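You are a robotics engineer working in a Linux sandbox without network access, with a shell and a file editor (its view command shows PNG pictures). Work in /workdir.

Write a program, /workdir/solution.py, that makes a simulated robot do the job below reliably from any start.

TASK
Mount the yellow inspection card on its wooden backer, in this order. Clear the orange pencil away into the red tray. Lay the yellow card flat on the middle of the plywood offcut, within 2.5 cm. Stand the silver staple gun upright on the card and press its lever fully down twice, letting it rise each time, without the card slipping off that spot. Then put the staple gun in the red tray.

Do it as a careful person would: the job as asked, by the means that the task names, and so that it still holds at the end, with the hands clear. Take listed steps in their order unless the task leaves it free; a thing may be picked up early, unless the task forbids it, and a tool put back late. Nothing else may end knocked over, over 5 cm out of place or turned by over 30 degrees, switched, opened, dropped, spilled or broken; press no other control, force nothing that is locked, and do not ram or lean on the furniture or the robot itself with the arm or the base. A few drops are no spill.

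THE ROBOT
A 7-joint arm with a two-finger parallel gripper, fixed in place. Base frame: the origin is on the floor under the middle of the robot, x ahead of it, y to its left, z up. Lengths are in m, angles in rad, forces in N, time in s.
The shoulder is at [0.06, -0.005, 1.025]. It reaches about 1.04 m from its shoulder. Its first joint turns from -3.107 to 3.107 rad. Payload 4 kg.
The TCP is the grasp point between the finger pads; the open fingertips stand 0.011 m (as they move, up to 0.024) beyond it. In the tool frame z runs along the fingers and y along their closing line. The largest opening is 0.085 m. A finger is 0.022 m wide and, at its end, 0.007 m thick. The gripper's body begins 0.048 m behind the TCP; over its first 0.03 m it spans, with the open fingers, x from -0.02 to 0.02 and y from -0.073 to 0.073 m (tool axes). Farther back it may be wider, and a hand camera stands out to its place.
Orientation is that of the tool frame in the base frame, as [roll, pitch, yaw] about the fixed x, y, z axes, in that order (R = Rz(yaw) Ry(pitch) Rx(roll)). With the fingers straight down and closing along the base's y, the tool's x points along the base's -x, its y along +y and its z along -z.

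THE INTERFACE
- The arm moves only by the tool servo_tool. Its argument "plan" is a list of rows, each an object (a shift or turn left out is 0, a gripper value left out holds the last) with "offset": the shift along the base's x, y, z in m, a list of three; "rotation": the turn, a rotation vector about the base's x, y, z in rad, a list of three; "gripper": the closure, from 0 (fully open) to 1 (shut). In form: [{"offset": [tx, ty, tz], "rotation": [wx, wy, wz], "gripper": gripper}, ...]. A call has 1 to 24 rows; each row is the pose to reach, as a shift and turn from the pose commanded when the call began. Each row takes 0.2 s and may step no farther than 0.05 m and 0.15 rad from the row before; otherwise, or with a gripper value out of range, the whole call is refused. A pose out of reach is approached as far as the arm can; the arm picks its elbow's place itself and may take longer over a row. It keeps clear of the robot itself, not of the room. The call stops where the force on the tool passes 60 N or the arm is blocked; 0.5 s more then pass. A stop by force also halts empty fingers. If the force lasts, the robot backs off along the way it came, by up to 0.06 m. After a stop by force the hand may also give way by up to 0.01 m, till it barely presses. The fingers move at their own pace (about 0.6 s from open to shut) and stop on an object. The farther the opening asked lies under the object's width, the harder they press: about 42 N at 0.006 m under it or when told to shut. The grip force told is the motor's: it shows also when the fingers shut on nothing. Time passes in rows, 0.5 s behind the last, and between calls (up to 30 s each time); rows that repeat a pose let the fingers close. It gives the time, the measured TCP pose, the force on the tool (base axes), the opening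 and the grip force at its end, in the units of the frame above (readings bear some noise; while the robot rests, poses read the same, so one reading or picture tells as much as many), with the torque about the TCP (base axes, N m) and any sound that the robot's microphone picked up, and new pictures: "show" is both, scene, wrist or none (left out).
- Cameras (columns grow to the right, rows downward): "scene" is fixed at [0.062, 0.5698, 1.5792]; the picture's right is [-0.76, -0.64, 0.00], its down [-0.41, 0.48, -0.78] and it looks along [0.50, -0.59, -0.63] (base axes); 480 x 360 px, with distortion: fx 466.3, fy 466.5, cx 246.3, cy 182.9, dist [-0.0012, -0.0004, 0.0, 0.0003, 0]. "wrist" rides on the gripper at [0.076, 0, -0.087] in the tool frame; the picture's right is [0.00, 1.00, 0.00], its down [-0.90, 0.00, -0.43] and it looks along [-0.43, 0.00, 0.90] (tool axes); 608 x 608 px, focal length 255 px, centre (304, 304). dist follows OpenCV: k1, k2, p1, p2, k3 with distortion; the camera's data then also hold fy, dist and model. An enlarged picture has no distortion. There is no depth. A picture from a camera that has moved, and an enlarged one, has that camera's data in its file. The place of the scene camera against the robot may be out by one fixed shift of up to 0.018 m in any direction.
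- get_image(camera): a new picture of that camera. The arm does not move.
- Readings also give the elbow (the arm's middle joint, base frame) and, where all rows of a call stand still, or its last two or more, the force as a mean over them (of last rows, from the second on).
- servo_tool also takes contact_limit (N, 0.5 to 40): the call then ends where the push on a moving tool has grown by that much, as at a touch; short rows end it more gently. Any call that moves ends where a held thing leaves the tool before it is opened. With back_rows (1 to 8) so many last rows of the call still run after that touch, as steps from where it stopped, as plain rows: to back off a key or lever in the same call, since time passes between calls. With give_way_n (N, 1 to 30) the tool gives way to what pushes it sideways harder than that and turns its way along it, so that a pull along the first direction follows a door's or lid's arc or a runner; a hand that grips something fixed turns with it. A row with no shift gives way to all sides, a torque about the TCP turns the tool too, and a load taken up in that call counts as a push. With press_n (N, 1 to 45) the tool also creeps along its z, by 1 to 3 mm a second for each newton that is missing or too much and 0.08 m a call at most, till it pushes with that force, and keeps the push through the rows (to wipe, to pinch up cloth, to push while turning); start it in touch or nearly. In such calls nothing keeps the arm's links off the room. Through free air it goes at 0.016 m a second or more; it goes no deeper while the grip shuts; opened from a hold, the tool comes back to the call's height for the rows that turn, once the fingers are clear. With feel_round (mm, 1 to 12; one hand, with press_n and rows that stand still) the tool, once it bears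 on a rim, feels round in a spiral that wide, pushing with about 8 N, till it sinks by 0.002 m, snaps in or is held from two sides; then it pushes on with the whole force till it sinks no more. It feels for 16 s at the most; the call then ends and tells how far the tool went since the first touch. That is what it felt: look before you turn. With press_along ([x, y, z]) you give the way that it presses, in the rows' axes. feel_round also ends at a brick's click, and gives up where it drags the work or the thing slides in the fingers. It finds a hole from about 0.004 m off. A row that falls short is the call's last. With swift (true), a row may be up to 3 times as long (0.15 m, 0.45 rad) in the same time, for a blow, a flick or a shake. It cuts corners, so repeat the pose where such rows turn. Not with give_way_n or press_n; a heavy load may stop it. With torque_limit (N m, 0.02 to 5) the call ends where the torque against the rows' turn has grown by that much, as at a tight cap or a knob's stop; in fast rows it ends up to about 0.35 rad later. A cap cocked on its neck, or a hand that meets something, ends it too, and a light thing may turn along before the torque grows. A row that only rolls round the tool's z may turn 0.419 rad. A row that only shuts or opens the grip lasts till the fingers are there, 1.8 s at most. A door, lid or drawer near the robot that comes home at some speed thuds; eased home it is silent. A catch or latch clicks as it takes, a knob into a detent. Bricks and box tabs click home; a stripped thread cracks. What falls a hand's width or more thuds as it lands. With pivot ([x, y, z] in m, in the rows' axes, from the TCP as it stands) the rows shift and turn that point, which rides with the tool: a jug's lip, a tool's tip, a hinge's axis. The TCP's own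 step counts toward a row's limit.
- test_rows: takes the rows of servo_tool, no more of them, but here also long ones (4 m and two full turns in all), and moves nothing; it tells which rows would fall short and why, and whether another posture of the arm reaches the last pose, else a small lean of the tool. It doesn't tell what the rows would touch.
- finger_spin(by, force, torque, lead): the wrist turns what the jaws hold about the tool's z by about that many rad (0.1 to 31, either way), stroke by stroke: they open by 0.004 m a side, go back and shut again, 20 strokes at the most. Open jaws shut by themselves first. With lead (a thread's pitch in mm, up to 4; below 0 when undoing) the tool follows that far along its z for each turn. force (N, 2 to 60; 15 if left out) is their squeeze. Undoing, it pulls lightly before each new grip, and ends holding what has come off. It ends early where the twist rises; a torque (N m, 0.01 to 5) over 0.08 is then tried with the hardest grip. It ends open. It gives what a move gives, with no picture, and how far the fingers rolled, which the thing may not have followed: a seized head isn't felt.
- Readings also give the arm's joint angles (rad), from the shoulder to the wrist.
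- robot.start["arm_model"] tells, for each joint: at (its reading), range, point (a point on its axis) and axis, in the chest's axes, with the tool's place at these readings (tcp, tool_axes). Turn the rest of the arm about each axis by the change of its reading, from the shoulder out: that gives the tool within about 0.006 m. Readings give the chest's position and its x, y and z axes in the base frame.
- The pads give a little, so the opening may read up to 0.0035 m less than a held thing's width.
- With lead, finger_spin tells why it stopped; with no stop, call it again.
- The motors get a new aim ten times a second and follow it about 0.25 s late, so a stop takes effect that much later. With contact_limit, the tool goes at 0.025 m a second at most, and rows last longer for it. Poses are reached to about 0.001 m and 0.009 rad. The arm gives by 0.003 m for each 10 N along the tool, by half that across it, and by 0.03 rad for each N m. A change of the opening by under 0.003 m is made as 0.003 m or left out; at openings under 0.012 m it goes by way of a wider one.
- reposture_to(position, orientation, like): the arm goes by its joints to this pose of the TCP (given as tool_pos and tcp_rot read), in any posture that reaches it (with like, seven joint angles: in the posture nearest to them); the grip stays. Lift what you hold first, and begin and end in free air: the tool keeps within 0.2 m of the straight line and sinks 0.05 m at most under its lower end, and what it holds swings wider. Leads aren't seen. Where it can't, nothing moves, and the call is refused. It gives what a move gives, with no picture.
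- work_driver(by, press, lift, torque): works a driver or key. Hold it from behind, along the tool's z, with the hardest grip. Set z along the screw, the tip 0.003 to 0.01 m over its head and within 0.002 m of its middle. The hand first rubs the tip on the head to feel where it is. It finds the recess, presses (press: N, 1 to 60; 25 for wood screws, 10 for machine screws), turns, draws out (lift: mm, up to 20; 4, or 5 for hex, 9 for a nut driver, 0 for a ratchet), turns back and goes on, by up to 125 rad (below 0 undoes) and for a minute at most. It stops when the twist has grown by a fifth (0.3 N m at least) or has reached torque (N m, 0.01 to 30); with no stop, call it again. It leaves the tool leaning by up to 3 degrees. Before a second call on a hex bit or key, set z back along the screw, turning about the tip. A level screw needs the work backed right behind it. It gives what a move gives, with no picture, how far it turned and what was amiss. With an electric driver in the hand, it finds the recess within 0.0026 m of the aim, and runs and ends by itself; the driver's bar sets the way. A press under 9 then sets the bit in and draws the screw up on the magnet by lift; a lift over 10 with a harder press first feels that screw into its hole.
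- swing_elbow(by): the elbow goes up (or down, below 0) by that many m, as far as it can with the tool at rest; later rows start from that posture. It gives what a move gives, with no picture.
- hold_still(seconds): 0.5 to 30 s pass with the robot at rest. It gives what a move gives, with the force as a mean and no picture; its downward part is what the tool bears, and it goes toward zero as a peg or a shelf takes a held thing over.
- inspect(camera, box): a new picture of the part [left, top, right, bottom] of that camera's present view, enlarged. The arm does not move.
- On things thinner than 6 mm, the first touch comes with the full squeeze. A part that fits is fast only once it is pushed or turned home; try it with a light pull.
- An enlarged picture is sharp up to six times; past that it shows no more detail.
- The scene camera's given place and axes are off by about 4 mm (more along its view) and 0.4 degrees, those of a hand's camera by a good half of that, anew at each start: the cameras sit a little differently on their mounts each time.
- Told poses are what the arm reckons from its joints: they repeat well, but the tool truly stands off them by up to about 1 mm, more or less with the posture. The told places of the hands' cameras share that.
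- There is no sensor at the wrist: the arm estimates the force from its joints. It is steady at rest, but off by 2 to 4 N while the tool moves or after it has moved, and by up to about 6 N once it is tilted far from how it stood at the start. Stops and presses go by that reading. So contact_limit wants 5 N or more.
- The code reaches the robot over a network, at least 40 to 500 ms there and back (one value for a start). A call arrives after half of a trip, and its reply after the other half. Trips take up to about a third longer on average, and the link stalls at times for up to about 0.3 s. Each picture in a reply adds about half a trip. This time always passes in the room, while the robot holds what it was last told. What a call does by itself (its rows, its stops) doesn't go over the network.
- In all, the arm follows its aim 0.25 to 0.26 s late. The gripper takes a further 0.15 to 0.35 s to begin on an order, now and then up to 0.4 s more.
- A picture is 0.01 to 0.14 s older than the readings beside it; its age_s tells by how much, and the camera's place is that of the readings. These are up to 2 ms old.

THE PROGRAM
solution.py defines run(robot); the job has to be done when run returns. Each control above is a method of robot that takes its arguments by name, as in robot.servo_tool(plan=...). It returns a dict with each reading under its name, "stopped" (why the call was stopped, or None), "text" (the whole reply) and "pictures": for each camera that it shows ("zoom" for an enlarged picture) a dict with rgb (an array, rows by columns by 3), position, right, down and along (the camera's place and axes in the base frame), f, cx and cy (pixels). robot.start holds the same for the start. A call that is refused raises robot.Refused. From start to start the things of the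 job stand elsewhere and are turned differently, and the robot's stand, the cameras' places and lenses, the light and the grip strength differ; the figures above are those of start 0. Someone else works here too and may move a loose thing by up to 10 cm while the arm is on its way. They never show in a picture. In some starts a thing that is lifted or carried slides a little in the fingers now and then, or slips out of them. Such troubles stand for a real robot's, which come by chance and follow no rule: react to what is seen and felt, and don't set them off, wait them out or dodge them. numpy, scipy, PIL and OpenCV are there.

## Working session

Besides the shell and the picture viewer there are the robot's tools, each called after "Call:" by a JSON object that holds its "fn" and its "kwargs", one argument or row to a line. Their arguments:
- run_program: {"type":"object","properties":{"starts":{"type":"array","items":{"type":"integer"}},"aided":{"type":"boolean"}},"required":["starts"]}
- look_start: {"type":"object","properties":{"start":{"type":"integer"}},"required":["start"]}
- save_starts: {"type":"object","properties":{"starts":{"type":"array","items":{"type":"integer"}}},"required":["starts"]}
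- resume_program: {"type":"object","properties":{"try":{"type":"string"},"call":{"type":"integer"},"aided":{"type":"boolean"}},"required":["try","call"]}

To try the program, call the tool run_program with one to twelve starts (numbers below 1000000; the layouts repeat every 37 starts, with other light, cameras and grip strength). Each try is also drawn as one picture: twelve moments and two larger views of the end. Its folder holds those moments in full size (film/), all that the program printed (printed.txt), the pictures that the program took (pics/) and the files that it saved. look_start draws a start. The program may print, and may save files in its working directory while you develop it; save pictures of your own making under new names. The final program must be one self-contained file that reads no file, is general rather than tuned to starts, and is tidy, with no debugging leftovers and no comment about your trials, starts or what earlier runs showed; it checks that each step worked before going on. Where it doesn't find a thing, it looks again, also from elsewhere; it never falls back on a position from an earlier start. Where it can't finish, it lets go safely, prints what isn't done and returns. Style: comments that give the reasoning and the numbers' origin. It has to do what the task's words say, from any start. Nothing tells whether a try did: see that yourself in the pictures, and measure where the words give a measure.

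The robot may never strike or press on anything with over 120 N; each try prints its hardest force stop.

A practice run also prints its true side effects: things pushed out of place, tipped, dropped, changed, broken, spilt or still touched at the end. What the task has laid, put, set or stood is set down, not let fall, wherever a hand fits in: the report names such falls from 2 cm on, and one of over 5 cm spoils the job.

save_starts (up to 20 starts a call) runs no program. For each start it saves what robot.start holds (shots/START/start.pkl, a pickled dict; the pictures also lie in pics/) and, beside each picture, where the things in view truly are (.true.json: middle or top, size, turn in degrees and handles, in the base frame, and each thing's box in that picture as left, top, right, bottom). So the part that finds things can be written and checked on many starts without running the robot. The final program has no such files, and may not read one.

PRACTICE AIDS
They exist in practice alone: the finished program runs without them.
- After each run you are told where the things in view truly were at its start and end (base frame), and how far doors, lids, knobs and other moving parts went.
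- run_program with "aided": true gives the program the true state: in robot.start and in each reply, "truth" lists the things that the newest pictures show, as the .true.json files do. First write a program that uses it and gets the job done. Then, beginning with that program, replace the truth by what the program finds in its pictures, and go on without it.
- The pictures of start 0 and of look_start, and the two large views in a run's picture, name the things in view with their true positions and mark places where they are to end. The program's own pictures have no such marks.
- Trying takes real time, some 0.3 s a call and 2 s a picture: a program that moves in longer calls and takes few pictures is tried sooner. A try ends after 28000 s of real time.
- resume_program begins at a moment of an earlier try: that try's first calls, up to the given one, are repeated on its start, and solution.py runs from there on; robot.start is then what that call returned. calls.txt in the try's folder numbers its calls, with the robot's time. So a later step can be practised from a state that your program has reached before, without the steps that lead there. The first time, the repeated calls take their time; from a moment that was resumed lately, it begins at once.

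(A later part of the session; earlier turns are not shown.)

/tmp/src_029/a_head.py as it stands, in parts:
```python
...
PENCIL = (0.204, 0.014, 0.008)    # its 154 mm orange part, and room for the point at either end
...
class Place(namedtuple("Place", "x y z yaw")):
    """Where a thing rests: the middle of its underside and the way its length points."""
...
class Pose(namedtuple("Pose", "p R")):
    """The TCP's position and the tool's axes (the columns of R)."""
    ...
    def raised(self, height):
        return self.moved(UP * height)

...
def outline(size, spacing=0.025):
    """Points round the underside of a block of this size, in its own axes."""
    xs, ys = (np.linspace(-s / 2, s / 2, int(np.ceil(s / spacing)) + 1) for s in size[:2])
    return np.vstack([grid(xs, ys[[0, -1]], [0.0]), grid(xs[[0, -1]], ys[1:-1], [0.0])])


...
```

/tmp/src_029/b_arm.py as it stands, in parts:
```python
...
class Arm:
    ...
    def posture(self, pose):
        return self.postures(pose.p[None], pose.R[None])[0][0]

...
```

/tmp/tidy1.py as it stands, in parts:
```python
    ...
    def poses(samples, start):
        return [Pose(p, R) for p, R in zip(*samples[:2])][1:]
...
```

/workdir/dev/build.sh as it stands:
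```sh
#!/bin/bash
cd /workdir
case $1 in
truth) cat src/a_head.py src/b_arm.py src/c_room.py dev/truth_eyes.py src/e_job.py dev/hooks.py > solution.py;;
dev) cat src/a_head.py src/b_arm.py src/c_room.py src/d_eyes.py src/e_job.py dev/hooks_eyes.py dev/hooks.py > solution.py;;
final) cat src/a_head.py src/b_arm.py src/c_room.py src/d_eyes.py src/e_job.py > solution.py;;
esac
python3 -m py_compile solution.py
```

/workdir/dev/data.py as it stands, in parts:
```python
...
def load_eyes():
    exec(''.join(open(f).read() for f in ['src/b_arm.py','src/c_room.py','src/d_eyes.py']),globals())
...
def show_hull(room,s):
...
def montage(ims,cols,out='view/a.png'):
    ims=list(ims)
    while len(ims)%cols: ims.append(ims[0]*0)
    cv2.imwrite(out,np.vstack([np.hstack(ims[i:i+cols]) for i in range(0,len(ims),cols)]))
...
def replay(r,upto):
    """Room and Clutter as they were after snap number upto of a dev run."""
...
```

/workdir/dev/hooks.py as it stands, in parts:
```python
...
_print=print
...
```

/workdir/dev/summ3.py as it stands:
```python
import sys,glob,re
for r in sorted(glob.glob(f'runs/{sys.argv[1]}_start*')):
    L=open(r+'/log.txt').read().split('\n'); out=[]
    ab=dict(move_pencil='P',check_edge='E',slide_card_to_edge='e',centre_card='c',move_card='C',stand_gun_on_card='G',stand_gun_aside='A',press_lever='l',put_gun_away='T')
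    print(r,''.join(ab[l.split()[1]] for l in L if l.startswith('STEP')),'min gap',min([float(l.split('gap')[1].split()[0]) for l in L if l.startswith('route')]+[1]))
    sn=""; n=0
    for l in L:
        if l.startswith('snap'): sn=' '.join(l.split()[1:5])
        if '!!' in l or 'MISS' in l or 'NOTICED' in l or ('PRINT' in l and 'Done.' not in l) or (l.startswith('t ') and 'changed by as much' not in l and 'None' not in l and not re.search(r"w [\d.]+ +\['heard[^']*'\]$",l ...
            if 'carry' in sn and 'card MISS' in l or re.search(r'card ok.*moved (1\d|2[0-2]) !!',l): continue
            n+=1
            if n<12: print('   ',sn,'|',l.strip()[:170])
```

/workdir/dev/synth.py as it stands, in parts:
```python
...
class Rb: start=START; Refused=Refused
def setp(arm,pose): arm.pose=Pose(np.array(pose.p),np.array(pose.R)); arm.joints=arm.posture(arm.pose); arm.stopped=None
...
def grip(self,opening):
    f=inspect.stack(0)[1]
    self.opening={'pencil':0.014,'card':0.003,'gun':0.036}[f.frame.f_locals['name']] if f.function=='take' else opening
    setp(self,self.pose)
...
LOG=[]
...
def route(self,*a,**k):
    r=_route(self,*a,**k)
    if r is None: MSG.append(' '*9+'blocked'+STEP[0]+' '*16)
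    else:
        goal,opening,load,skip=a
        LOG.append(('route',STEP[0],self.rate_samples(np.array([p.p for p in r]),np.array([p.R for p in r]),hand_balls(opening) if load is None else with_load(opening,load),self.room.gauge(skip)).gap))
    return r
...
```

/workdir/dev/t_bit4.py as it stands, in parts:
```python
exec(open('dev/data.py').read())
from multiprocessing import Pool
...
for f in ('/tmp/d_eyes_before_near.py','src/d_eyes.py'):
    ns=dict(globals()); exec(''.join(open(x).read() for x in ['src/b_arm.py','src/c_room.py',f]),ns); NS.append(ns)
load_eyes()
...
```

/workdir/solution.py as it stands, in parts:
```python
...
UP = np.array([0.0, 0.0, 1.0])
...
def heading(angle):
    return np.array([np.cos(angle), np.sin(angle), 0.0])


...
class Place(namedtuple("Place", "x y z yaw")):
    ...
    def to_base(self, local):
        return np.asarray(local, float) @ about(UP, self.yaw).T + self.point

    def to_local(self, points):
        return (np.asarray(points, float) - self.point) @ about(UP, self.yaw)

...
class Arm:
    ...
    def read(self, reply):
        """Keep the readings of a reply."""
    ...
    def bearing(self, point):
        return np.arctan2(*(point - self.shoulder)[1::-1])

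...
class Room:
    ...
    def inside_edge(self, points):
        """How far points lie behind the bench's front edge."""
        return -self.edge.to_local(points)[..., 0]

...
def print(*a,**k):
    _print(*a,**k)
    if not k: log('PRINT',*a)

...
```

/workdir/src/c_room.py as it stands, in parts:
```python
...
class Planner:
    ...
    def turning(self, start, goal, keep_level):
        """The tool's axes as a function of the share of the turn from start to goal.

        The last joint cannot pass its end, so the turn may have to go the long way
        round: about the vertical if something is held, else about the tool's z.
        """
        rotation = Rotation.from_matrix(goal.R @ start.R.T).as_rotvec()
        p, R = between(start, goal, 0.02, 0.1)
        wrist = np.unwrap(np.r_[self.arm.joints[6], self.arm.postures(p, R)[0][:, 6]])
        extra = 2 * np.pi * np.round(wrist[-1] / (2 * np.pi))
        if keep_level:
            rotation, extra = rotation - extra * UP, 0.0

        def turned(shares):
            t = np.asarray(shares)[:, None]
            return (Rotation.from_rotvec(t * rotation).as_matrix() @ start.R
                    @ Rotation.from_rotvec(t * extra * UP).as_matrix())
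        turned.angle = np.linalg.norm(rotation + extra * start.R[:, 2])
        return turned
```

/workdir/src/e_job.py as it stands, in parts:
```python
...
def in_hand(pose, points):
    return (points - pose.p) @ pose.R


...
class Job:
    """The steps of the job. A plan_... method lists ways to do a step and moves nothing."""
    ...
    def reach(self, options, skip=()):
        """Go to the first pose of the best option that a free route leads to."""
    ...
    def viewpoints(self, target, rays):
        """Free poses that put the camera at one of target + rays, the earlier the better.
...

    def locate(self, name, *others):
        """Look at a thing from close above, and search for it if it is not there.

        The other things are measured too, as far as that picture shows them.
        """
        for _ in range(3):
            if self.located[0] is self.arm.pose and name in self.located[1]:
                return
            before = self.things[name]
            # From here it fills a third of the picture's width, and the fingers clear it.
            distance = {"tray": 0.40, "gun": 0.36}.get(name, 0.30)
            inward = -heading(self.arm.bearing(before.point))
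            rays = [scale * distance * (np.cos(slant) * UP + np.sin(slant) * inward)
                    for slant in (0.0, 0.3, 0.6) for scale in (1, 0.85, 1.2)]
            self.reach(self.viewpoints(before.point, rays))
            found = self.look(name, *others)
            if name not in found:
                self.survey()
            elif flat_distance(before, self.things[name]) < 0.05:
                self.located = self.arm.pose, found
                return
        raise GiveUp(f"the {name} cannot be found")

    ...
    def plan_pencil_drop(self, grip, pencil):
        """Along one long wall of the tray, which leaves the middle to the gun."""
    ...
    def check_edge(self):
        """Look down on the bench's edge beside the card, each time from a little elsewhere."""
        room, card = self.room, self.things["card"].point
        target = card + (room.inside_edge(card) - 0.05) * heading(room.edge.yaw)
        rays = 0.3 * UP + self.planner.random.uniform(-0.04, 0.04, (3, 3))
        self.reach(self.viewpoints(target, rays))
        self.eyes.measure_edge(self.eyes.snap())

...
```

Call:
{"fn": "run_program", "kwargs": {
  "starts": [5921,5949],
  "aided": true
}}

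```text
start 5921: the program ran to its end; ended at 289 s after 122 calls; force stops 0; side effects: none; picture: runs/035_start5921/film.png
truly, at the start (base frame, m): carpenter pencil middle [0.469, 0.08, 0.902], turned 180.0 degrees; punch list tray top [0.797, -0.071, 0.884], turned 96.0 degrees; inspection placard middle [0.336, -0.408, 0.881], turned -90.0 degrees; plywood offcut middle [0.481, 0.08, 0.889], turned 158.0 degrees; staple gun middle [0.363, -0.104, 0.93], turned -33.0 degrees; staple gun lever middle [0.355, -0.099, 1.003], turned to -0.0 degrees (shut 0.0, open 17.0); cordless drill direction switch middle [0.467, -0.36, 1.126], turned to -0.0 degrees (shut 0.0, open 50.0); cordless drill middle [0.488, -0.352, 1.028], turned 20.0 degrees; impact driver direction switch middle [0.549, -0.244, 1.126], turned to 0.0 degrees (shut 0.0, open 50.0); cordless drill trigger middle [0.531, -0.337, 1.029], slid to -0.0 (shut 0.0, open 0.008); cordless drill chuck middle [0.571, -0.322, 1.088], turned to 0.0 degrees (shut 0.0, open 360.0); impact driver middle [0.57, -0.248, 1.028], turned -10.0 degrees; battery pack middle [0.499, -0.348, 0.909], turned 20.0 degrees; impact driver chuck middle [0.634, -0.259, 1.088], turned to -0.0 degrees (shut 0.0, open 360.0); impact driver trigger middle [0.616, -0.256, 1.029], slid to -0.0 (shut 0.0, open 0.008); battery pack middle [0.583, -0.25, 0.909], turned -10.0 degrees
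truly, at the end (base frame, m): carpenter pencil middle [0.768, -0.087, 0.888], turned -85.0 degrees; punch list tray top [0.797, -0.071, 0.884], turned 96.0 degrees; inspection placard middle [0.483, 0.089, 0.899], turned -22.0 degrees; plywood offcut middle [0.481, 0.08, 0.889], turned 158.0 degrees; staple gun middle [0.363, -0.104, 0.93], turned -33.0 degrees; staple gun lever middle [0.355, -0.099, 1.003], turned to -0.0 degrees (shut 0.0, open 17.0); impact driver direction switch middle [0.549, -0.244, 1.126], turned to 0.0 degrees (shut 0.0, open 50.0); cordless drill direction switch middle [0.467, -0.36, 1.126], turned to -0.0 degrees (shut 0.0, open 50.0); cordless drill middle [0.488, -0.352, 1.028], turned 20.0 degrees; impact driver middle [0.57, -0.248, 1.028], turned -10.0 degrees; cordless drill chuck middle [0.571, -0.322, 1.088], turned to 0.0 degrees (shut 0.0, open 360.0); impact driver trigger middle [0.616, -0.256, 1.029], slid to -0.0 (shut 0.0, open 0.008); impact driver chuck middle [0.634, -0.259, 1.088], turned to -0.0 degrees (shut 0.0, open 360.0); battery pack middle [0.499, -0.348, 0.909], turned 20.0 degrees; battery pack middle [0.583, -0.25, 0.909], turned -10.0 degrees; battery pack release button middle [0.556, -0.328, 0.921], turned to -0.0 degrees (shut 0.0, open 14.0)
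truly, parts that move: staple gun lever turns from 0 (shut) to 17 (open) degrees: -0 at the start, -0 to -0 on the way, -0 at the end; cordless drill direction switch turns from 0 (shut) to 50 (open) degrees: -0 at the start, -0 to -0 on the way, -0 at the end; impact driver direction switch turns from 0 (shut) to 50 (open) degrees: 0 at the start, 0 to 0 on the way, 0 at the end; cordless drill trigger slides from 0 (shut) to 8 (open) mm: -0 at the start, -0 to -0 on the way, -0 at the end; cordless drill chuck turns from 0 (shut) to 360 (open) degrees: 0 at the start, 0 to 0 on the way, 0 at the end; impact driver chuck turns from 0 (shut) to 360 (open) degrees: -0 at the start, -0 to -0 on the way, -0 at the end; impact driver trigger slides from 0 (shut) to 8 (open) mm: -0 at the start, -0 to -0 on the way, -0 at the end; battery pack release button turns from 0 (shut) to 14 (open) degrees: -0 at the start, -0 to -0 on the way, -0 at the end
Stopped, as test over. Not done: standing the staple gun on the card; pressing its lever twice; putting the staple gun in the tray.

start 5949: the program ran to its end; ended at 342 s after 153 calls; force stops 0; side effects: none; picture: runs/035_start5949/film.png
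truly, at the start (base frame, m): carpenter pencil middle [0.42, -0.031, 0.902], turned -90.0 degrees; punch list tray top [0.712, 0.278, 0.884], turned -3.0 degrees; inspection placard middle [0.82, -0.162, 0.881], turned 0.0 degrees; plywood offcut middle [0.42, -0.019, 0.889], turned -112.0 degrees; staple gun middle [0.603, -0.073, 0.93], turned -95.0 degrees; staple gun lever middle [0.604, -0.063, 1.003], turned to -0.0 degrees (shut 0.0, open 17.0); impact driver direction switch middle [0.744, 0.049, 1.126], turned to 0.0 degrees (shut 0.0, open 50.0); impact driver middle [0.748, 0.07, 1.028], turned 80.0 degrees; impact driver chuck middle [0.759, 0.134, 1.088], turned to -0.0 degrees (shut 0.0, open 360.0); impact driver trigger middle [0.756, 0.116, 1.029], slid to -0.0 (shut 0.0, open 0.008)
truly, at the end (base frame, m): carpenter pencil middle [0.721, 0.246, 0.888], turned -3.0 degrees; punch list tray top [0.712, 0.278, 0.884], turned -3.0 degrees; inspection placard middle [0.428, -0.017, 0.899], turned 54.0 degrees; plywood offcut middle [0.42, -0.019, 0.889], turned -112.0 degrees; staple gun middle [0.364, 0.277, 0.93], turned -90.0 degrees; staple gun lever middle [0.364, 0.287, 1.003], turned to -0.0 degrees (shut 0.0, open 17.0); impact driver chuck middle [0.759, 0.134, 1.088], turned to -0.0 degrees (shut 0.0, open 360.0); impact driver direction switch middle [0.744, 0.049, 1.126], turned to 0.0 degrees (shut 0.0, open 50.0); impact driver trigger middle [0.756, 0.116, 1.029], slid to -0.0 (shut 0.0, open 0.008); impact driver middle [0.748, 0.07, 1.028], turned 80.0 degrees; punch list tray middle [0.712, 0.278, 0.91], turned -3.0 degrees; pipe wrench middle [0.495, 0.619, 1.095], turned -32.0 degrees; battery pack middle [0.75, 0.083, 0.909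], turned 80.0 degrees; cordless drill chuck middle [0.822, 0.071, 1.088], turned to 0.0 degrees (shut 0.0, open 360.0)
truly, parts that move: staple gun lever turns from 0 (shut) to 17 (open) degrees: -0 at the start, -0 to -0 on the way, -0 at the end; impact driver direction switch turns from 0 (shut) to 50 (open) degrees: 0 at the start, 0 to 0 on the way, 0 at the end; impact driver chuck turns from 0 (shut) to 360 (open) degrees: -0 at the start, -0 to -0 on the way, -0 at the end; impact driver trigger slides from 0 (shut) to 8 (open) mm: -0 at the start, -0 to -0 on the way, -0 at the end; cordless drill chuck turns from 0 (shut) to 360 (open) degrees: 0 at the start, 0 to 0 on the way, 0 at the end; cordless drill direction switch turns from 0 (shut) to 50 (open) degrees: -0 at the start, -0 to -0 on the way, -0 at the end; cordless drill trigger slides from 0 (shut) to 8 (open) mm: -0 at the start, -0 to -0 on the way, -0 at the end; battery pack release button turns from 0 (shut) to 14 (open) degrees: -0 at the start, -0 to -0 on the way, -0 at the end
Setback: no room to look. Looking again.
Setback: no room to look. Looking again.
Stopped, as test over. Not done: standing the staple gun on the card; pressing its lever twice; putting the staple gun in the tray.
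```

```bash
cd /workdir; grep -n "edge\|STEP\|PRINT" runs/035_start5921/log.txt | head -30 | cut -c1-150; python3 - <<'EOF'
p='src/e_job.py'; s=open(p).read()
s=s.replace('''    def locate(self, name, *others):
''','''    def go_above(self, target, distance):
        """Bring the camera this far above a point, or to a slant if there is no room."""
        inward = -heading(self.arm.bearing(target))
        rays = [scale * distance * (np.cos(slant) * UP + np.sin(slant) * inward)
                for slant in (0.0, 0.3, 0.6) for scale in (1, 0.85, 1.2)]
        self.reach(self.viewpoints(target, rays))

    def locate(self, name, *others):
''')
s=s.replace('''            distance = {"tray": 0.40, "gun": 0.36}.get(name, 0.30)
            inward = -heading(self.arm.bearing(before.point))
            rays = [scale * distance * (np.cos(slant) * UP + np.sin(slant) * inward)
                    for slant in (0.0, 0.3, 0.6) for scale in (1, 0.85, 1.2)]
            self.reach(self.viewpoints(before.point, rays))
''','''            self.go_above(before.point, {"tray": 0.40, "gun": 0.36}.get(name, 0.30))
''')
s=s.replace('''        room, card = self.room, self.things["card"].point
        target = card + (room.inside_edge(card) - 0.05) * heading(room.edge.yaw)
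        rays = 0.3 * UP + self.planner.random.uniform(-0.04, 0.04, (3, 3))
        self.reach(self.viewpoints(target, rays))
''','''        edge = self.room.edge
        along = edge.to_local(self.things["card"].point)[1]
        self.go_above(edge.to_base([-0.03, self.planner.random.normal(along, 0.04), 0]), 0.3)
''')
open(p,'w').write(s)
EOF
tail -12 solution.py > /tmp/tail.py; dev/build.sh dev; cat /tmp/tail.py >> solution.py; tail -14 solution.py
```

```text
7:   edge 3 0.05 shift 15 turn -1.7 [ 0.2989 -0.4087  0.882 ]
10:   card ok [ 0.3338 -0.4076  0.882 ] 90 share 0.93 n 202 doubt 1.7 err [-0.4 -2.2  2. ] 0.0 tilt 0 edge 35
32:STEP move_pencil t 63.7
56:edge sure False
57:   card ok [ 0.3342 -0.4088  0.8806] 90 share 0.94 n 106 doubt 0.8 moved 1 err [ 0.8 -1.8  0.6] 0.1 tilt 0 edge 57
58:STEP check_edge t 141.3
60:snap 13 t 145.0 _w/check_edge () w 0.0853
61:edge sure False
64:   edge 1 0.03 shift -23 turn -0.1 [ 0.2999 -0.4087  0.8806]
65:edge sure False
66:   card ok [ 0.3342 -0.409   0.8806] 90 share 0.94 n 106 doubt 0.8 moved 0 err [ 1.  -1.8  0.6] 0.1 tilt 0 edge 34
67:STEP check_edge t 147.6
69:snap 15 t 151.0 _w/check_edge () w 0.0853
70:   edge 1 0.03 shift 0 turn 0.0 [ 0.2999 -0.4087  0.8806]
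71:edge sure True
74:   edge 1 0.012 shift 1 turn 0.0 [ 0.2989 -0.4087  0.8806]
75:edge sure True
76:   card ok [ 0.3341 -0.4086  0.8806] 90 share 0.93 n 105 doubt 0.9 moved 0 err [ 0.6 -1.9  0.6] 0.1 tilt 0 edge 35
77:STEP slide_card_to_edge t 153.7
80:snap 17 t 163.0 slide_card_to_edge/drag_card/hover_over ('card',) w 0.0853
81:   edge 1 0.012 shift -2 turn 0.1 [ 0.3009 -0.4087  0.8806]
82:edge sure True
83:   card ok [ 0.335  -0.4087  0.8806] 90 share 0.94 n 104 doubt 0.8 moved 1 err [ 0.7 -1.   0.6] 0.1 tilt 0 edge 34
89:snap 18 t 184.0 slide_card_to_edge/drag_card/touch_card ('card',) w 0.0
90:   card ok [ 0.3349 -0.4098  0.8806] 90 share 0.84 n 28 doubt 1.5 moved 1 err [ 0.8 -1.1  0.6] 0.2 tilt 0 edge 34
94:   edge 1 0.012 shift 1 turn -0.0 [ 0.2999 -0.4087  0.8806]
95:edge sure True
96:   card ok [ 0.3178 -0.4087  0.8806] 90 share 0.93 n 105 doubt 0.9 moved 1 err [ 0.7 -1.2  0.6] -0.1 tilt 0 edge 18
102:   edge 1 0.012 shift 0 turn -0.0 [ 0.2999 -0.4087  0.8806]
103:edge sure True
    a=self.pose.p; r=_feel(self,goal,step,springy); log('feel',a,'->',goal.p,'got',self.pose.p,r,'F',self.force,'w',self.opening,'q',np.round(self.joints,2)); return r
Arm.feel=_fl
_sr=Eyes.search
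def _sx(self,views):
    r=_sr(self,views); self.room.edge=self.room.edge.shifted(0.022); return r
Eyes.search=_sx
_me=Eyes.measure_edge; SKIP=[2]
def _mx(self,view):
    SKIP[0]-=1
    if SKIP[0]<0: _me(self,view)
    log('edge sure',self.edge_sure)
Eyes.measure_edge=_mx
def _stop(self): raise GiveUp('test over')
Job.stand_gun_on_card=_stop
```

Call:
{"fn": "run_program", "kwargs": {
  "starts": [5949,5954],
  "aided": true
}}

```text
start 5949: the program ran to its end; ended at 346 s after 164 calls; force stops 0; side effects: none; picture: runs/036_start5949/film.png
truly, at the start (base frame, m): carpenter pencil middle [0.42, -0.031, 0.902], turned -90.0 degrees; punch list tray top [0.712, 0.278, 0.884], turned -3.0 degrees; inspection placard middle [0.82, -0.162, 0.881], turned 0.0 degrees; plywood offcut middle [0.42, -0.019, 0.889], turned -112.0 degrees; staple gun middle [0.603, -0.073, 0.93], turned -95.0 degrees; staple gun lever middle [0.604, -0.063, 1.003], turned to -0.0 degrees (shut 0.0, open 17.0); impact driver direction switch middle [0.744, 0.049, 1.126], turned to 0.0 degrees (shut 0.0, open 50.0); impact driver middle [0.748, 0.07, 1.028], turned 80.0 degrees; impact driver chuck middle [0.759, 0.134, 1.088], turned to -0.0 degrees (shut 0.0, open 360.0); impact driver trigger middle [0.756, 0.116, 1.029], slid to -0.0 (shut 0.0, open 0.008)
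truly, at the end (base frame, m): carpenter pencil middle [0.696, 0.248, 0.888], turned 177.0 degrees; punch list tray top [0.712, 0.278, 0.884], turned -3.0 degrees; inspection placard middle [0.428, -0.018, 0.899], turned 54.0 degrees; plywood offcut middle [0.42, -0.019, 0.889], turned -112.0 degrees; staple gun middle [0.603, -0.073, 0.93], turned -95.0 degrees; staple gun lever middle [0.604, -0.063, 1.003], turned to -0.0 degrees (shut 0.0, open 17.0); impact driver direction switch middle [0.744, 0.049, 1.126], turned to 0.0 degrees (shut 0.0, open 50.0); impact driver middle [0.748, 0.07, 1.028], turned 80.0 degrees; impact driver chuck middle [0.759, 0.134, 1.088], turned to -0.0 degrees (shut 0.0, open 360.0); impact driver trigger middle [0.756, 0.116, 1.029], slid to -0.0 (shut 0.0, open 0.008); cordless drill chuck middle [0.822, 0.071, 1.088], turned to 0.0 degrees (shut 0.0, open 360.0); cordless drill direction switch middle [0.86, -0.033, 1.126], turned to -0.0 degrees (shut 0.0, open 50.0); cordless drill trigger middle [0.837, 0.031, 1.029], slid to -0.0 (shut 0.0, open 0.008); cordless drill middle [0.852, -0.012, 1.028], turned 110.0 degrees; battery pack middle [0.75, 0.083, 0.909], turned 80.0 degrees; battery pack release button middle [0.828, 0.056, 0.921], turned to -0.0 degrees (shut 0.0, open 14.0)
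truly, parts that move: staple gun lever turns from 0 (shut) to 17 (open) degrees: -0 at the start, -0 to -0 on the way, -0 at the end; impact driver direction switch turns from 0 (shut) to 50 (open) degrees: 0 at the start, 0 to 0 on the way, 0 at the end; impact driver chuck turns from 0 (shut) to 360 (open) degrees: -0 at the start, -0 to -0 on the way, -0 at the end; impact driver trigger slides from 0 (shut) to 8 (open) mm: -0 at the start, -0 to -0 on the way, -0 at the end; cordless drill chuck turns from 0 (shut) to 360 (open) degrees: 0 at the start, 0 to 0 on the way, 0 at the end; cordless drill direction switch turns from 0 (shut) to 50 (open) degrees: -0 at the start, -0 to -0 on the way, -0 at the end; cordless drill trigger slides from 0 (shut) to 8 (open) mm: -0 at the start, -0 to -0 on the way, -0 at the end; battery pack release button turns from 0 (shut) to 14 (open) degrees: -0 at the start, -0 to -0 on the way, -0 at the end
Setback: no free way. Looking again.
Stopped, as test over. Not done: standing the staple gun on the card; pressing its lever twice; putting the staple gun in the tray.

start 5954: the program ran to its end; ended at 357 s after 148 calls; force stops 0; side effects: none; picture: runs/036_start5954/film.png
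truly, at the start (base frame, m): carpenter pencil middle [0.42, -0.031, 0.902], turned -90.0 degrees; punch list tray top [0.59, 0.25, 0.884], turned 0.0 degrees; inspection placard middle [0.773, -0.143, 0.881], turned 0.0 degrees; plywood offcut middle [0.42, -0.019, 0.889], turned -112.0 degrees; staple gun middle [0.641, -0.06, 0.93], turned 1.0 degrees; staple gun lever middle [0.631, -0.06, 1.003], turned to -0.0 degrees (shut 0.0, open 17.0); punch list tray middle [0.59, 0.25, 0.91], turned 0.0 degrees; impact driver chuck middle [0.759, 0.134, 1.088], turned to -0.0 degrees (shut 0.0, open 360.0); impact driver direction switch middle [0.744, 0.049, 1.126], turned to 0.0 degrees (shut 0.0, open 50.0); impact driver trigger middle [0.756, 0.116, 1.029], slid to -0.0 (shut 0.0, open 0.008); impact driver middle [0.748, 0.07, 1.028], turned 80.0 degrees; cordless drill chuck middle [0.822, 0.071, 1.088], turned to 0.0 degrees (shut 0.0, open 360.0); battery pack release button middle [0.76, 0.142, 0.921], turned to -0.0 degrees (shut 0.0, open 14.0); pipe wrench middle [0.495, 0.619, 1.095], turned -32.0 degrees; battery pack middle [0.75, 0.083, 0.909], turned 80.0 degrees
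truly, at the end (base frame, m): carpenter pencil middle [0.602, 0.219, 0.888], turned 0.0 degrees; punch list tray top [0.59, 0.25, 0.884], turned 0.0 degrees; inspection placard middle [0.419, -0.02, 0.899], turned 53.0 degrees; plywood offcut middle [0.42, -0.019, 0.889], turned -112.0 degrees; staple gun middle [0.641, -0.06, 0.93], turned 1.0 degrees; staple gun lever middle [0.631, -0.06, 1.003], turned to -0.0 degrees (shut 0.0, open 17.0); impact driver direction switch middle [0.744, 0.049, 1.126], turned to 0.0 degrees (shut 0.0, open 50.0); impact driver middle [0.748, 0.07, 1.028], turned 80.0 degrees; impact driver chuck middle [0.759, 0.134, 1.088], turned to -0.0 degrees (shut 0.0, open 360.0); cordless drill chuck middle [0.822, 0.071, 1.088], turned to 0.0 degrees (shut 0.0, open 360.0); cordless drill direction switch middle [0.86, -0.033, 1.126], turned to -0.0 degrees (shut 0.0, open 50.0); cordless drill trigger middle [0.837, 0.031, 1.029], slid to -0.0 (shut 0.0, open 0.008); cordless drill middle [0.852, -0.012, 1.028], turned 110.0 degrees; battery pack middle [0.75, 0.083, 0.909], turned 80.0 degrees; battery pack release button middle [0.76, 0.142, 0.921], turned to -0.0 degrees (shut 0.0, open 14.0); battery pack release button middle [0.828, 0.056, 0.921], turned to -0.0 degrees (shut 0.0, open 14.0)
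truly, parts that move: staple gun lever turns from 0 (shut) to 17 (open) degrees: -0 at the start, -0 to -0 on the way, -0 at the end; impact driver chuck turns from 0 (shut) to 360 (open) degrees: -0 at the start, -0 to -0 on the way, -0 at the end; impact driver direction switch turns from 0 (shut) to 50 (open) degrees: 0 at the start, 0 to 0 on the way, 0 at the end; impact driver trigger slides from 0 (shut) to 8 (open) mm: -0 at the start, -0 to -0 on the way, -0 at the end; cordless drill chuck turns from 0 (shut) to 360 (open) degrees: 0 at the start, 0 to 0 on the way, 0 at the end; battery pack release button turns from 0 (shut) to 14 (open) degrees: -0 at the start, -0 to -0 on the way, -0 at the end; cordless drill direction switch turns from 0 (shut) to 50 (open) degrees: -0 at the start, -0 to -0 on the way, -0 at the end; cordless drill trigger slides from 0 (shut) to 8 (open) mm: -0 at the start, -0 to -0 on the way, -0 at the end
Setback: the card was moved. Looking again.
Stopped, as test over. Not done: standing the staple gun on the card; pressing its lever twice; putting the staple gun in the tray.
```

```bash
cd /workdir; python3 dev/summ3.py 036; grep -n -B12 -A22 "PRINT Setback" runs/036_start5949/log.txt | cut -c1-170; cat > /tmp/t.py <<'EOF'
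exec(open('dev/data.py').read()); load_eyes()
r='runs/036_start5949'; ims=[]
for n in (7,12,14,16,20,24):
    room,c,D=replay(r,n); ims.append(show_hull(room,5949))
montage(ims,3)
EOF
python3 /tmp/t.py
```

```text
runs/036_start5949 PPEEeC min gap 0.0195
    9 t 53.5 _w/move_pencil/hover_over | PRINT Setback: no free way. Looking again.
    30 t 341.6 locate | PRINT Stopped, as test over. Not done: standing the staple gun on the card; pressing its lever twice; putting the staple gun in the tray.
runs/036_start5954 PEEeeCc min gap 0.0145
    18 t 173.4 slide_card_to_edge/drag_card/touch_card | card ok [ 0.7094 -0.1328  0.8804] -90 share 0.85 n 30 doubt 1.4 moved 66 !! err [19.4 17.2  0.4] 89.9 tilt 0 edge 70
    18 t 173.4 slide_card_to_edge/drag_card/touch_card | PRINT Setback: the card was moved. Looking again.
    19 t 189.1 locate | card ok [ 0.6919 -0.1504  0.8804] -0 share 0.95 n 107 doubt 0.9 moved 25 !! err [ 1.9 -0.4  0.4] -0.1 tilt 0 edge 49
    28 t 351.3 locate | PRINT Stopped, as test over. Not done: standing the staple gun on the card; pressing its lever twice; putting the staple gun in the tray.
25-   pencil ok [ 0.4196 -0.0204  0.8966] 90 share 0.95 n 117 doubt 1.3 moved 1 err [ 1.6 -0.4 -1.4] 0.0 tilt 0
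26-STEP move_pencil t 48.0
27-route [ 0.4196 -0.0204  1.0286] cost 0.0 gap 0.1041 n 12 cpu 0.0
28-snap 9 t 53.5 _w/move_pencil/hover_over ('pencil',) w 0.0851
29-   pencil ok [ 0.4189 -0.0183  0.8966] 90 share 0.88 n 114 doubt 1.3 moved 2 err [-0.5 -1.1 -1.4] -0.1 tilt 0
30-route [ 0.4189 -0.0183  1.0286] cost 0.0 gap 0.1076 n 4 cpu 0.0
31-feel [ 0.4188 -0.018   1.0288] -> [ 0.4189 -0.0183  0.9436] got [ 0.4184 -0.0185  0.9428] False F [-1.5 -1.1  1.4] w 0.0451 q [ 0.04  0.24  0.11  1.94 -0.03  0.96 -1.4
32-t 68.3 [ 0.4192 -0.0183  0.9195] F [ 0.2 -1.9  0.8] w 0.0451 stopped in row 3: the force on the tool changed by as much as was aske []
33-t 69.6 [ 0.4191 -0.0182  0.9196] F [-0.3 -2.3  0.3] w 0.0451 stopped in row 3: the force on the tool changed by as much as was aske []
34-feel [ 0.4184 -0.0185  0.9428] -> [ 0.4189 -0.0183  0.8936] got [ 0.4191 -0.0182  0.9196] True F [-0.3 -2.3  0.3] w 0.0451 q [ 0.04  0.28  0.11  1.98 -0.04  0.88 -1.48
35-felt pencil z 0.8976 top 0.8806
36-blocked [0.7103 0.2474 0.9957]
37:PRINT Setback: no free way. Looking again.
38-t 81.1 [ 0.419  -0.0181  0.9225] F [ 0.3 -0.9  1.4] w 0.0141 stopped in row 10: the force on the tool changed by as much as was ask []
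39-t 82.5 [ 0.419  -0.0181  0.9225] F [ 0.5 -1.3  1.5] w 0.0141 stopped in row 3: the force on the tool changed by as much as was aske []
40-feel [ 0.4184 -0.0183  0.9481] -> [ 0.4184 -0.0183  0.8948] got [ 0.419  -0.0181  0.9225] True F [ 0.5 -1.3  1.5] w 0.0141 q [ 0.04  0.27  0.12  1.98 -0.04  0.89 -1.48
41-route [0.3347 0.054  1.2387] cost 0.0 gap 0.027 n 16 cpu 0.0
42-snap 10 t 94.2 look_round () w 0.0851
43-route [ 0.4124 -0.0703  1.1891] cost 0.0 gap 0.0325 n 8 cpu 0.0
44-snap 11 t 98.4 look_round () w 0.0851
45-route [0.3267 0.0834 1.1407] cost 0.0 gap 0.1058 n 20 cpu 0.0
46-snap 12 t 105.9 look_round () w 0.0851
47-route [0.3884 0.0413 1.1045] cost 0.0 gap 0.1128 n 12 cpu 0.0
48-snap 13 t 110.4 locate ('pencil',) w 0.0851
49-   pencil ok [ 0.4171 -0.0202  0.8986] 90 share 0.94 n 117 doubt 1.3 moved 3 err [ 1.4 -1.9  0.6] -0.2 tilt 0
50-route [0.5697 0.217  1.153 ] cost 0.0 gap 0.0537 n 16 cpu 0.0
51-snap 14 t 117.0 locate ('tray',) w 0.0851
52-   tray ok [0.7116 0.2777 0.8806] 177 share 0.95 n 107 doubt 1.0 moved 0 err [-0.4 -0.3  0.6] 0.1 tilt 0
53-route [ 0.3503 -0.0164  1.1045] cost 0.0 gap 0.0647 n 20 cpu 0.0
54-snap 15 t 124.5 locate ('pencil',) w 0.0851
55-   pencil ok [ 0.4183 -0.0201  0.8986] 90 share 0.95 n 117 doubt 1.3 moved 1 err [ 1.3 -0.7  0.6] -0.1 tilt 0
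56-STEP move_pencil t 124.5
57-route [ 0.4183 -0.0201  1.0306] cost 0.0 gap 0.0992 n 12 cpu 0.0
58-snap 16 t 129.7 _w/move_pencil/hover_over ('pencil',) w 0.0851
59-   pencil ok [ 0.4173 -0.0185  0.8986] 90 share 0.89 n 116 doubt 1.2 moved 2 err [-0.3 -1.7  0.6] -0.2 tilt 0
```

View /workdir/view/a.png

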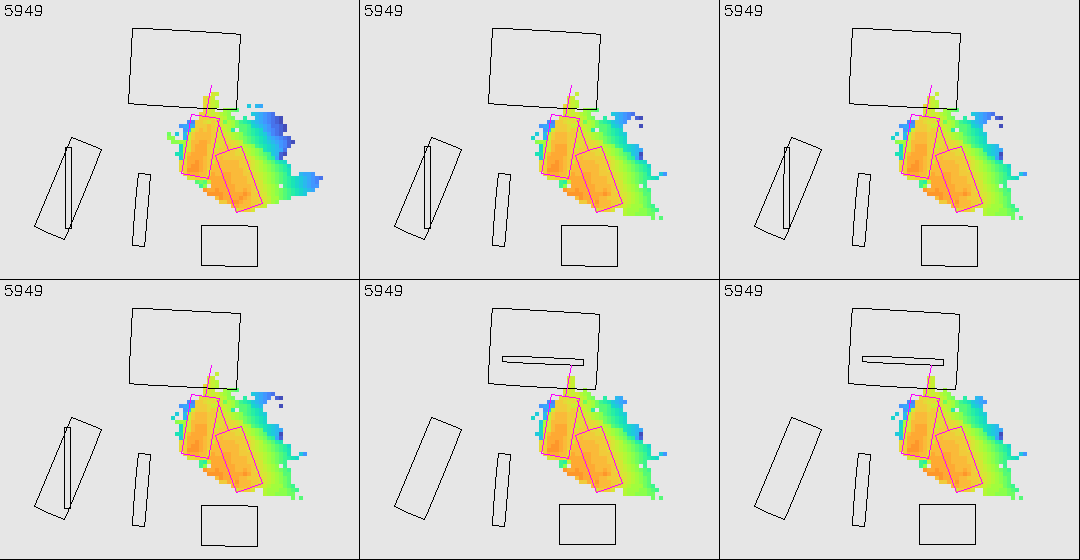

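```bash
cd /workdir; cat > /tmp/t.py <<'EOF'
import sys; sys.argv=sys.argv[:1]
exec(open('dev/synth.py').read())
r='runs/036_start5949'
room0,c,D=replay(r,8)
d=D[8]
job=Job(Rb()); room=job.room
room.top,room.edge,room.end=0.8806,Place(*d['edge']),d['end']; room.things.update({k:Place(*p) for k,p in d['things'].items()}); room.clutter=room0.clutter
R=d['pose'][1]; grip=Pose(np.array([0.4191,-0.0182,0.9231]),R)
pencil=room.things.pop('pencil')
setp(job.arm,grip.raised(0.025)); job.arm.opening=0.014
_print(np.round(job.arm.joints,2), job.arm.low, job.arm.high)
load=in_hand(grip,pencil.to_base(outline(PENCIL)))
opts=job.plan_pencil_drop(grip,pencil)
for o in opts[:10]: _print(round(o.cost,2),round(o.gap,4),np.round(o.poses[0].p,3),np.round(job.arm.posture(o.poses[0]),2))
for seed in range(6):
    job.planner.random=np.random.default_rng(seed); LOG.clear()
    _print([ (job.planner.route(o.poses[0],0.014,load,()) is not None) for o in opts[:3]],[round(l[2],4) for l in LOG])
EOF
python3 /tmp/t.py
```

```text
[-0.05  0.24  0.    1.92 -0.    0.99 -1.51] [-2.95433 -2.09911 -2.95433  0.3     -2.95433  0.3     -2.95433] [2.95433 2.09911 2.95433 2.43073 2.95433 1.94204 2.95433]
1.92 0.006 [0.712 0.248 0.996] [ 0.36  0.97  0.    0.47 -0.01  1.57  2.73]
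2.03 0.0062 [0.704 0.248 0.994] [ 0.37  1.    0.    0.42 -0.01  1.64  2.73]
2.11 0.0058 [0.72  0.247 0.998] [ 0.36  0.98  0.    0.45 -0.01  1.57  2.74]
3.09 -0.0018 [0.712 0.24  0.994] [ 0.35  0.99  0.    0.44 -0.01  1.61  2.74]
3.29 -0.0018 [0.704 0.24  0.994] [ 0.35  0.98  0.    0.45 -0.01  1.62  2.74]
3.31 -0.002 [0.72  0.239 0.996] [ 0.35  0.99  0.    0.42 -0.01  1.6   2.75]
6.06 -0.0119 [0.7   0.248 0.994] [ 0.37  0.99  0.    0.42  0.01  1.65 -0.42]
[False, False, False] []
[False, False, False] []
[False, False, False] []
[False, False, False] []
[False, False, False] []
[False, False, False] []
```

```bash
cd /workdir; python3 - <<'EOF'
p='src/c_room.py'; s=open(p).read()
old=s[s.index("        if keep_level:\n"):]
new='''        in_base, in_tool = (-extra * UP, 0 * UP) if keep_level else (0 * UP, extra * UP)

        def turned(shares):
            first, second, third = (Rotation.from_rotvec(np.outer(shares, part)).as_matrix()
                                    for part in (in_base, rotation, in_tool))
            return first @ second @ start.R @ third
        turned.angle = np.linalg.norm(in_base + rotation + start.R @ in_tool)
        return turned

'''
s=s.replace(old,new); open(p,'w').write(s)
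EOF
tail -22 src/c_room.py; python3 /tmp/t.py | tail -6
(python3 dev/synth.py 'range(3700,3719)' > /tmp/s1.txt &  python3 dev/synth.py 'range(3719,3737)' > /tmp/s2.txt; wait); cat /tmp/s1.txt /tmp/s2.txt | cut -c1-20,85-200
```

```text
                break
        return finished(*best)

    def turning(self, start, goal, keep_level):
        """The tool's axes as a function of the share of the turn from start to goal.

        The last joint cannot pass its end, so the turn may have to go the long way
        round: about the vertical if something is held, else about the tool's z.
        """
        rotation = Rotation.from_matrix(goal.R @ start.R.T).as_rotvec()
        p, R = between(start, goal, 0.02, 0.1)
        wrist = np.unwrap(np.r_[self.arm.joints[6], self.arm.postures(p, R)[0][:, 6]])
        extra = 2 * np.pi * np.round(wrist[-1] / (2 * np.pi))
        in_base, in_tool = (-extra * UP, 0 * UP) if keep_level else (0 * UP, extra * UP)

        def turned(shares):
            first, second, third = (Rotation.from_rotvec(np.outer(shares, part)).as_matrix()
                                    for part in (in_base, rotation, in_tool))
            return first @ second @ start.R @ third
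        turned.angle = np.linalg.norm(in_base + rotation + start.R @ in_tool)
        return turned

[True, True, True] [np.float64(0.0194), np.float64(0.0212), np.float64(0.0179)]
[True, True, True] [np.float64(0.0194), np.float64(0.0212), np.float64(0.0179)]
[True, True, True] [np.float64(0.0194), np.float64(0.0212), np.float64(0.0179)]
[True, True, True] [np.float64(0.0194), np.float64(0.0212), np.float64(0.0179)]
[True, True, True] [np.float64(0.0194), np.float64(0.0211), np.float64(0.0179)]
[True, True, True] [np.float64(0.0194), np.float64(0.0212), np.float64(0.0179)]
3700 ok PeCcGllT o 06  0.279   -3 gap 4 ('hover_over', 'T') [] 25s
3701 ok PeCcGllT o 01  0.297 -174 gap -0 ('route', 'T') [] 26s
3702 ok PeCcGllT o 07  0.251   -3 gap 15 ('route', 'P') [] 23s
3703 ok PeCcGllT o 04  0.240    7 gap 15 ('route', 'G') [] 25s
3704 ok PeCcGllT o 09  0.290    8 gap 7 ('hover_over', 'T') [] 24s
3705 ok PeCcGllT o 09  0.289    7 gap -11 ('route', 'G') [] 29s
3706 ok PeCcGllT o 03  0.267   -6 gap 12 ('hover_over', 'T') [] 16s
3707 ok PeCcGllT o 05  0.265 -149 gap 17 ('route', 'T') [] 17s
3708 ok PeCcGllT o 06  0.281   -7 gap 3 ('route', 'G') [] 18s
3709 ok PeCcGllT o 00  0.250    0 gap 16 ('route', 'P') [] 13s
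3710 ok PeCcGllT o 04  0.274   -2 gap 9 ('hover_over', 'T') [] 21s
3711 ok PeCcGllT o 07  0.296  175 gap 12 ('hover_over', 'T') [] 19s
3712 ok PeCcGllT o 04  0.276    1 gap 4 ('hover_over', 'T') [] 19s
3713 ok PeCcGllT o 00  0.250    0 gap 19 ('route', 'T') [] 26s
3714 ok PeCcGllT o 01  0.293 -174 gap -4 ('hover_over', 'T') [] 28s
3715 ok PeCcGllT o 02  0.284  175 gap -3 ('hover_over', 'T') [] 22s
3716 ok PeCcGllT o 00  0.250    0 gap 19 ('route', 'T') [] 19s
3717 ok PeCcGllT o 01  0.286    1 gap 19 ('route', 'T') [] 19s
3718 ok PeCcGllT o 07  0.282 -175 gap 19 ('route', 'T') [] 21s
3719 ok PeCcGllT o 00  0.250    0 gap 19 ('route', 'P') [] 18s
3720 ok PeCcGllT o 05  0.268  168 gap 19 ('route', 'T') [] 13s
3721 ok PeCcGllT o 00  0.250    0 gap 17 ('route', 'T') [] 22s
3722 ok PeCcGllT o 01  0.273 -174 gap 14 ('hover_over', 'T') [] 19s
3723 ok PeCcGllT o 09  0.291  179 gap -1 ('hover_over', 'T') [] 16s
3724 ok PeCcGllT o 04  0.237    0 gap 19 ('route', 'T') [] 19s
3725 ok PeCcGllT o 02  0.280  -15 gap 9 ('hover_over', 'T') [] 25s
3726 ok PeCcGllT o 03  0.256 -175 gap 14 ('route', 'P') [] 21s
3727 ok PeCcGllT o 06  0.243 -180 gap 19 ('route', 'T') [] 18s
3728 ok PeCcGllT o 03  0.258 -165 gap 19 ('route', 'T') [] 15s
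3729 ok PeCcGllT o 02  0.278   -3 gap 4 ('hover_over', 'T') [] 17s
3730 ok PeCcGllT o 04  0.279    7 gap 10 ('hover_over', 'T') [] 18s
3731 ok PeCcGllT o 07  0.268    6 gap 17 ('hover_over', 'G') [] 19s
3732 ok PeCcGllT o 00  0.250    0 gap 15 ('route', 'P') [] 21s
3733 ok PeCcGllT o 00  0.250    0 gap 10 ('route', 'G') [] 23s
3734 ok PeCcGllT o 00  0.250    0 gap 18 ('route', 'P') [] 18s
3735 ok PeCcGllT o 00  0.276  -12 gap 11 ('hover_over', 'T') [] 16s
3736 ok PeCcGllT o 01  0.267  175 gap 10 ('route', 'P') [] 26s
```

```bash
cd /workdir; dev/build.sh final; wc -l solution.py; awk 'length>100{print FILENAME": "FNR}' solution.py; grep -n -i "open(\|pickle\|log(\|truth\|start [0-9]\|trial\|debug\|TODO" solution.py; python3 - <<'EOF'
import ast,re
s=open('/workdir/solution.py').read(); t=ast.parse(s)
names=[n.name for n in ast.walk(t) if isinstance(n,(ast.FunctionDef,ast.ClassDef))]+[x.id for n in ast.walk(t) if isinstance(n,ast.Assign) for x in ast.walk(n.targets[0]) if isinstance(x,ast.Name)]
print([n for n in set(names) if len(re.findall(r'\b'+re.escape(n)+r'\b',s))<2])
EOF
cp solution.py /tmp/final_037.py
```

```text
1919 solution.py
594:        red, green, blue = np.moveaxis(np.log((rgb + 4) / (320 - rgb)), -1, 0)
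818:        colour = np.log(view.sample(view.rgb, pixels) + 10).reshape(len(out), -1, 10, 3).mean(2)
['tuple']
```

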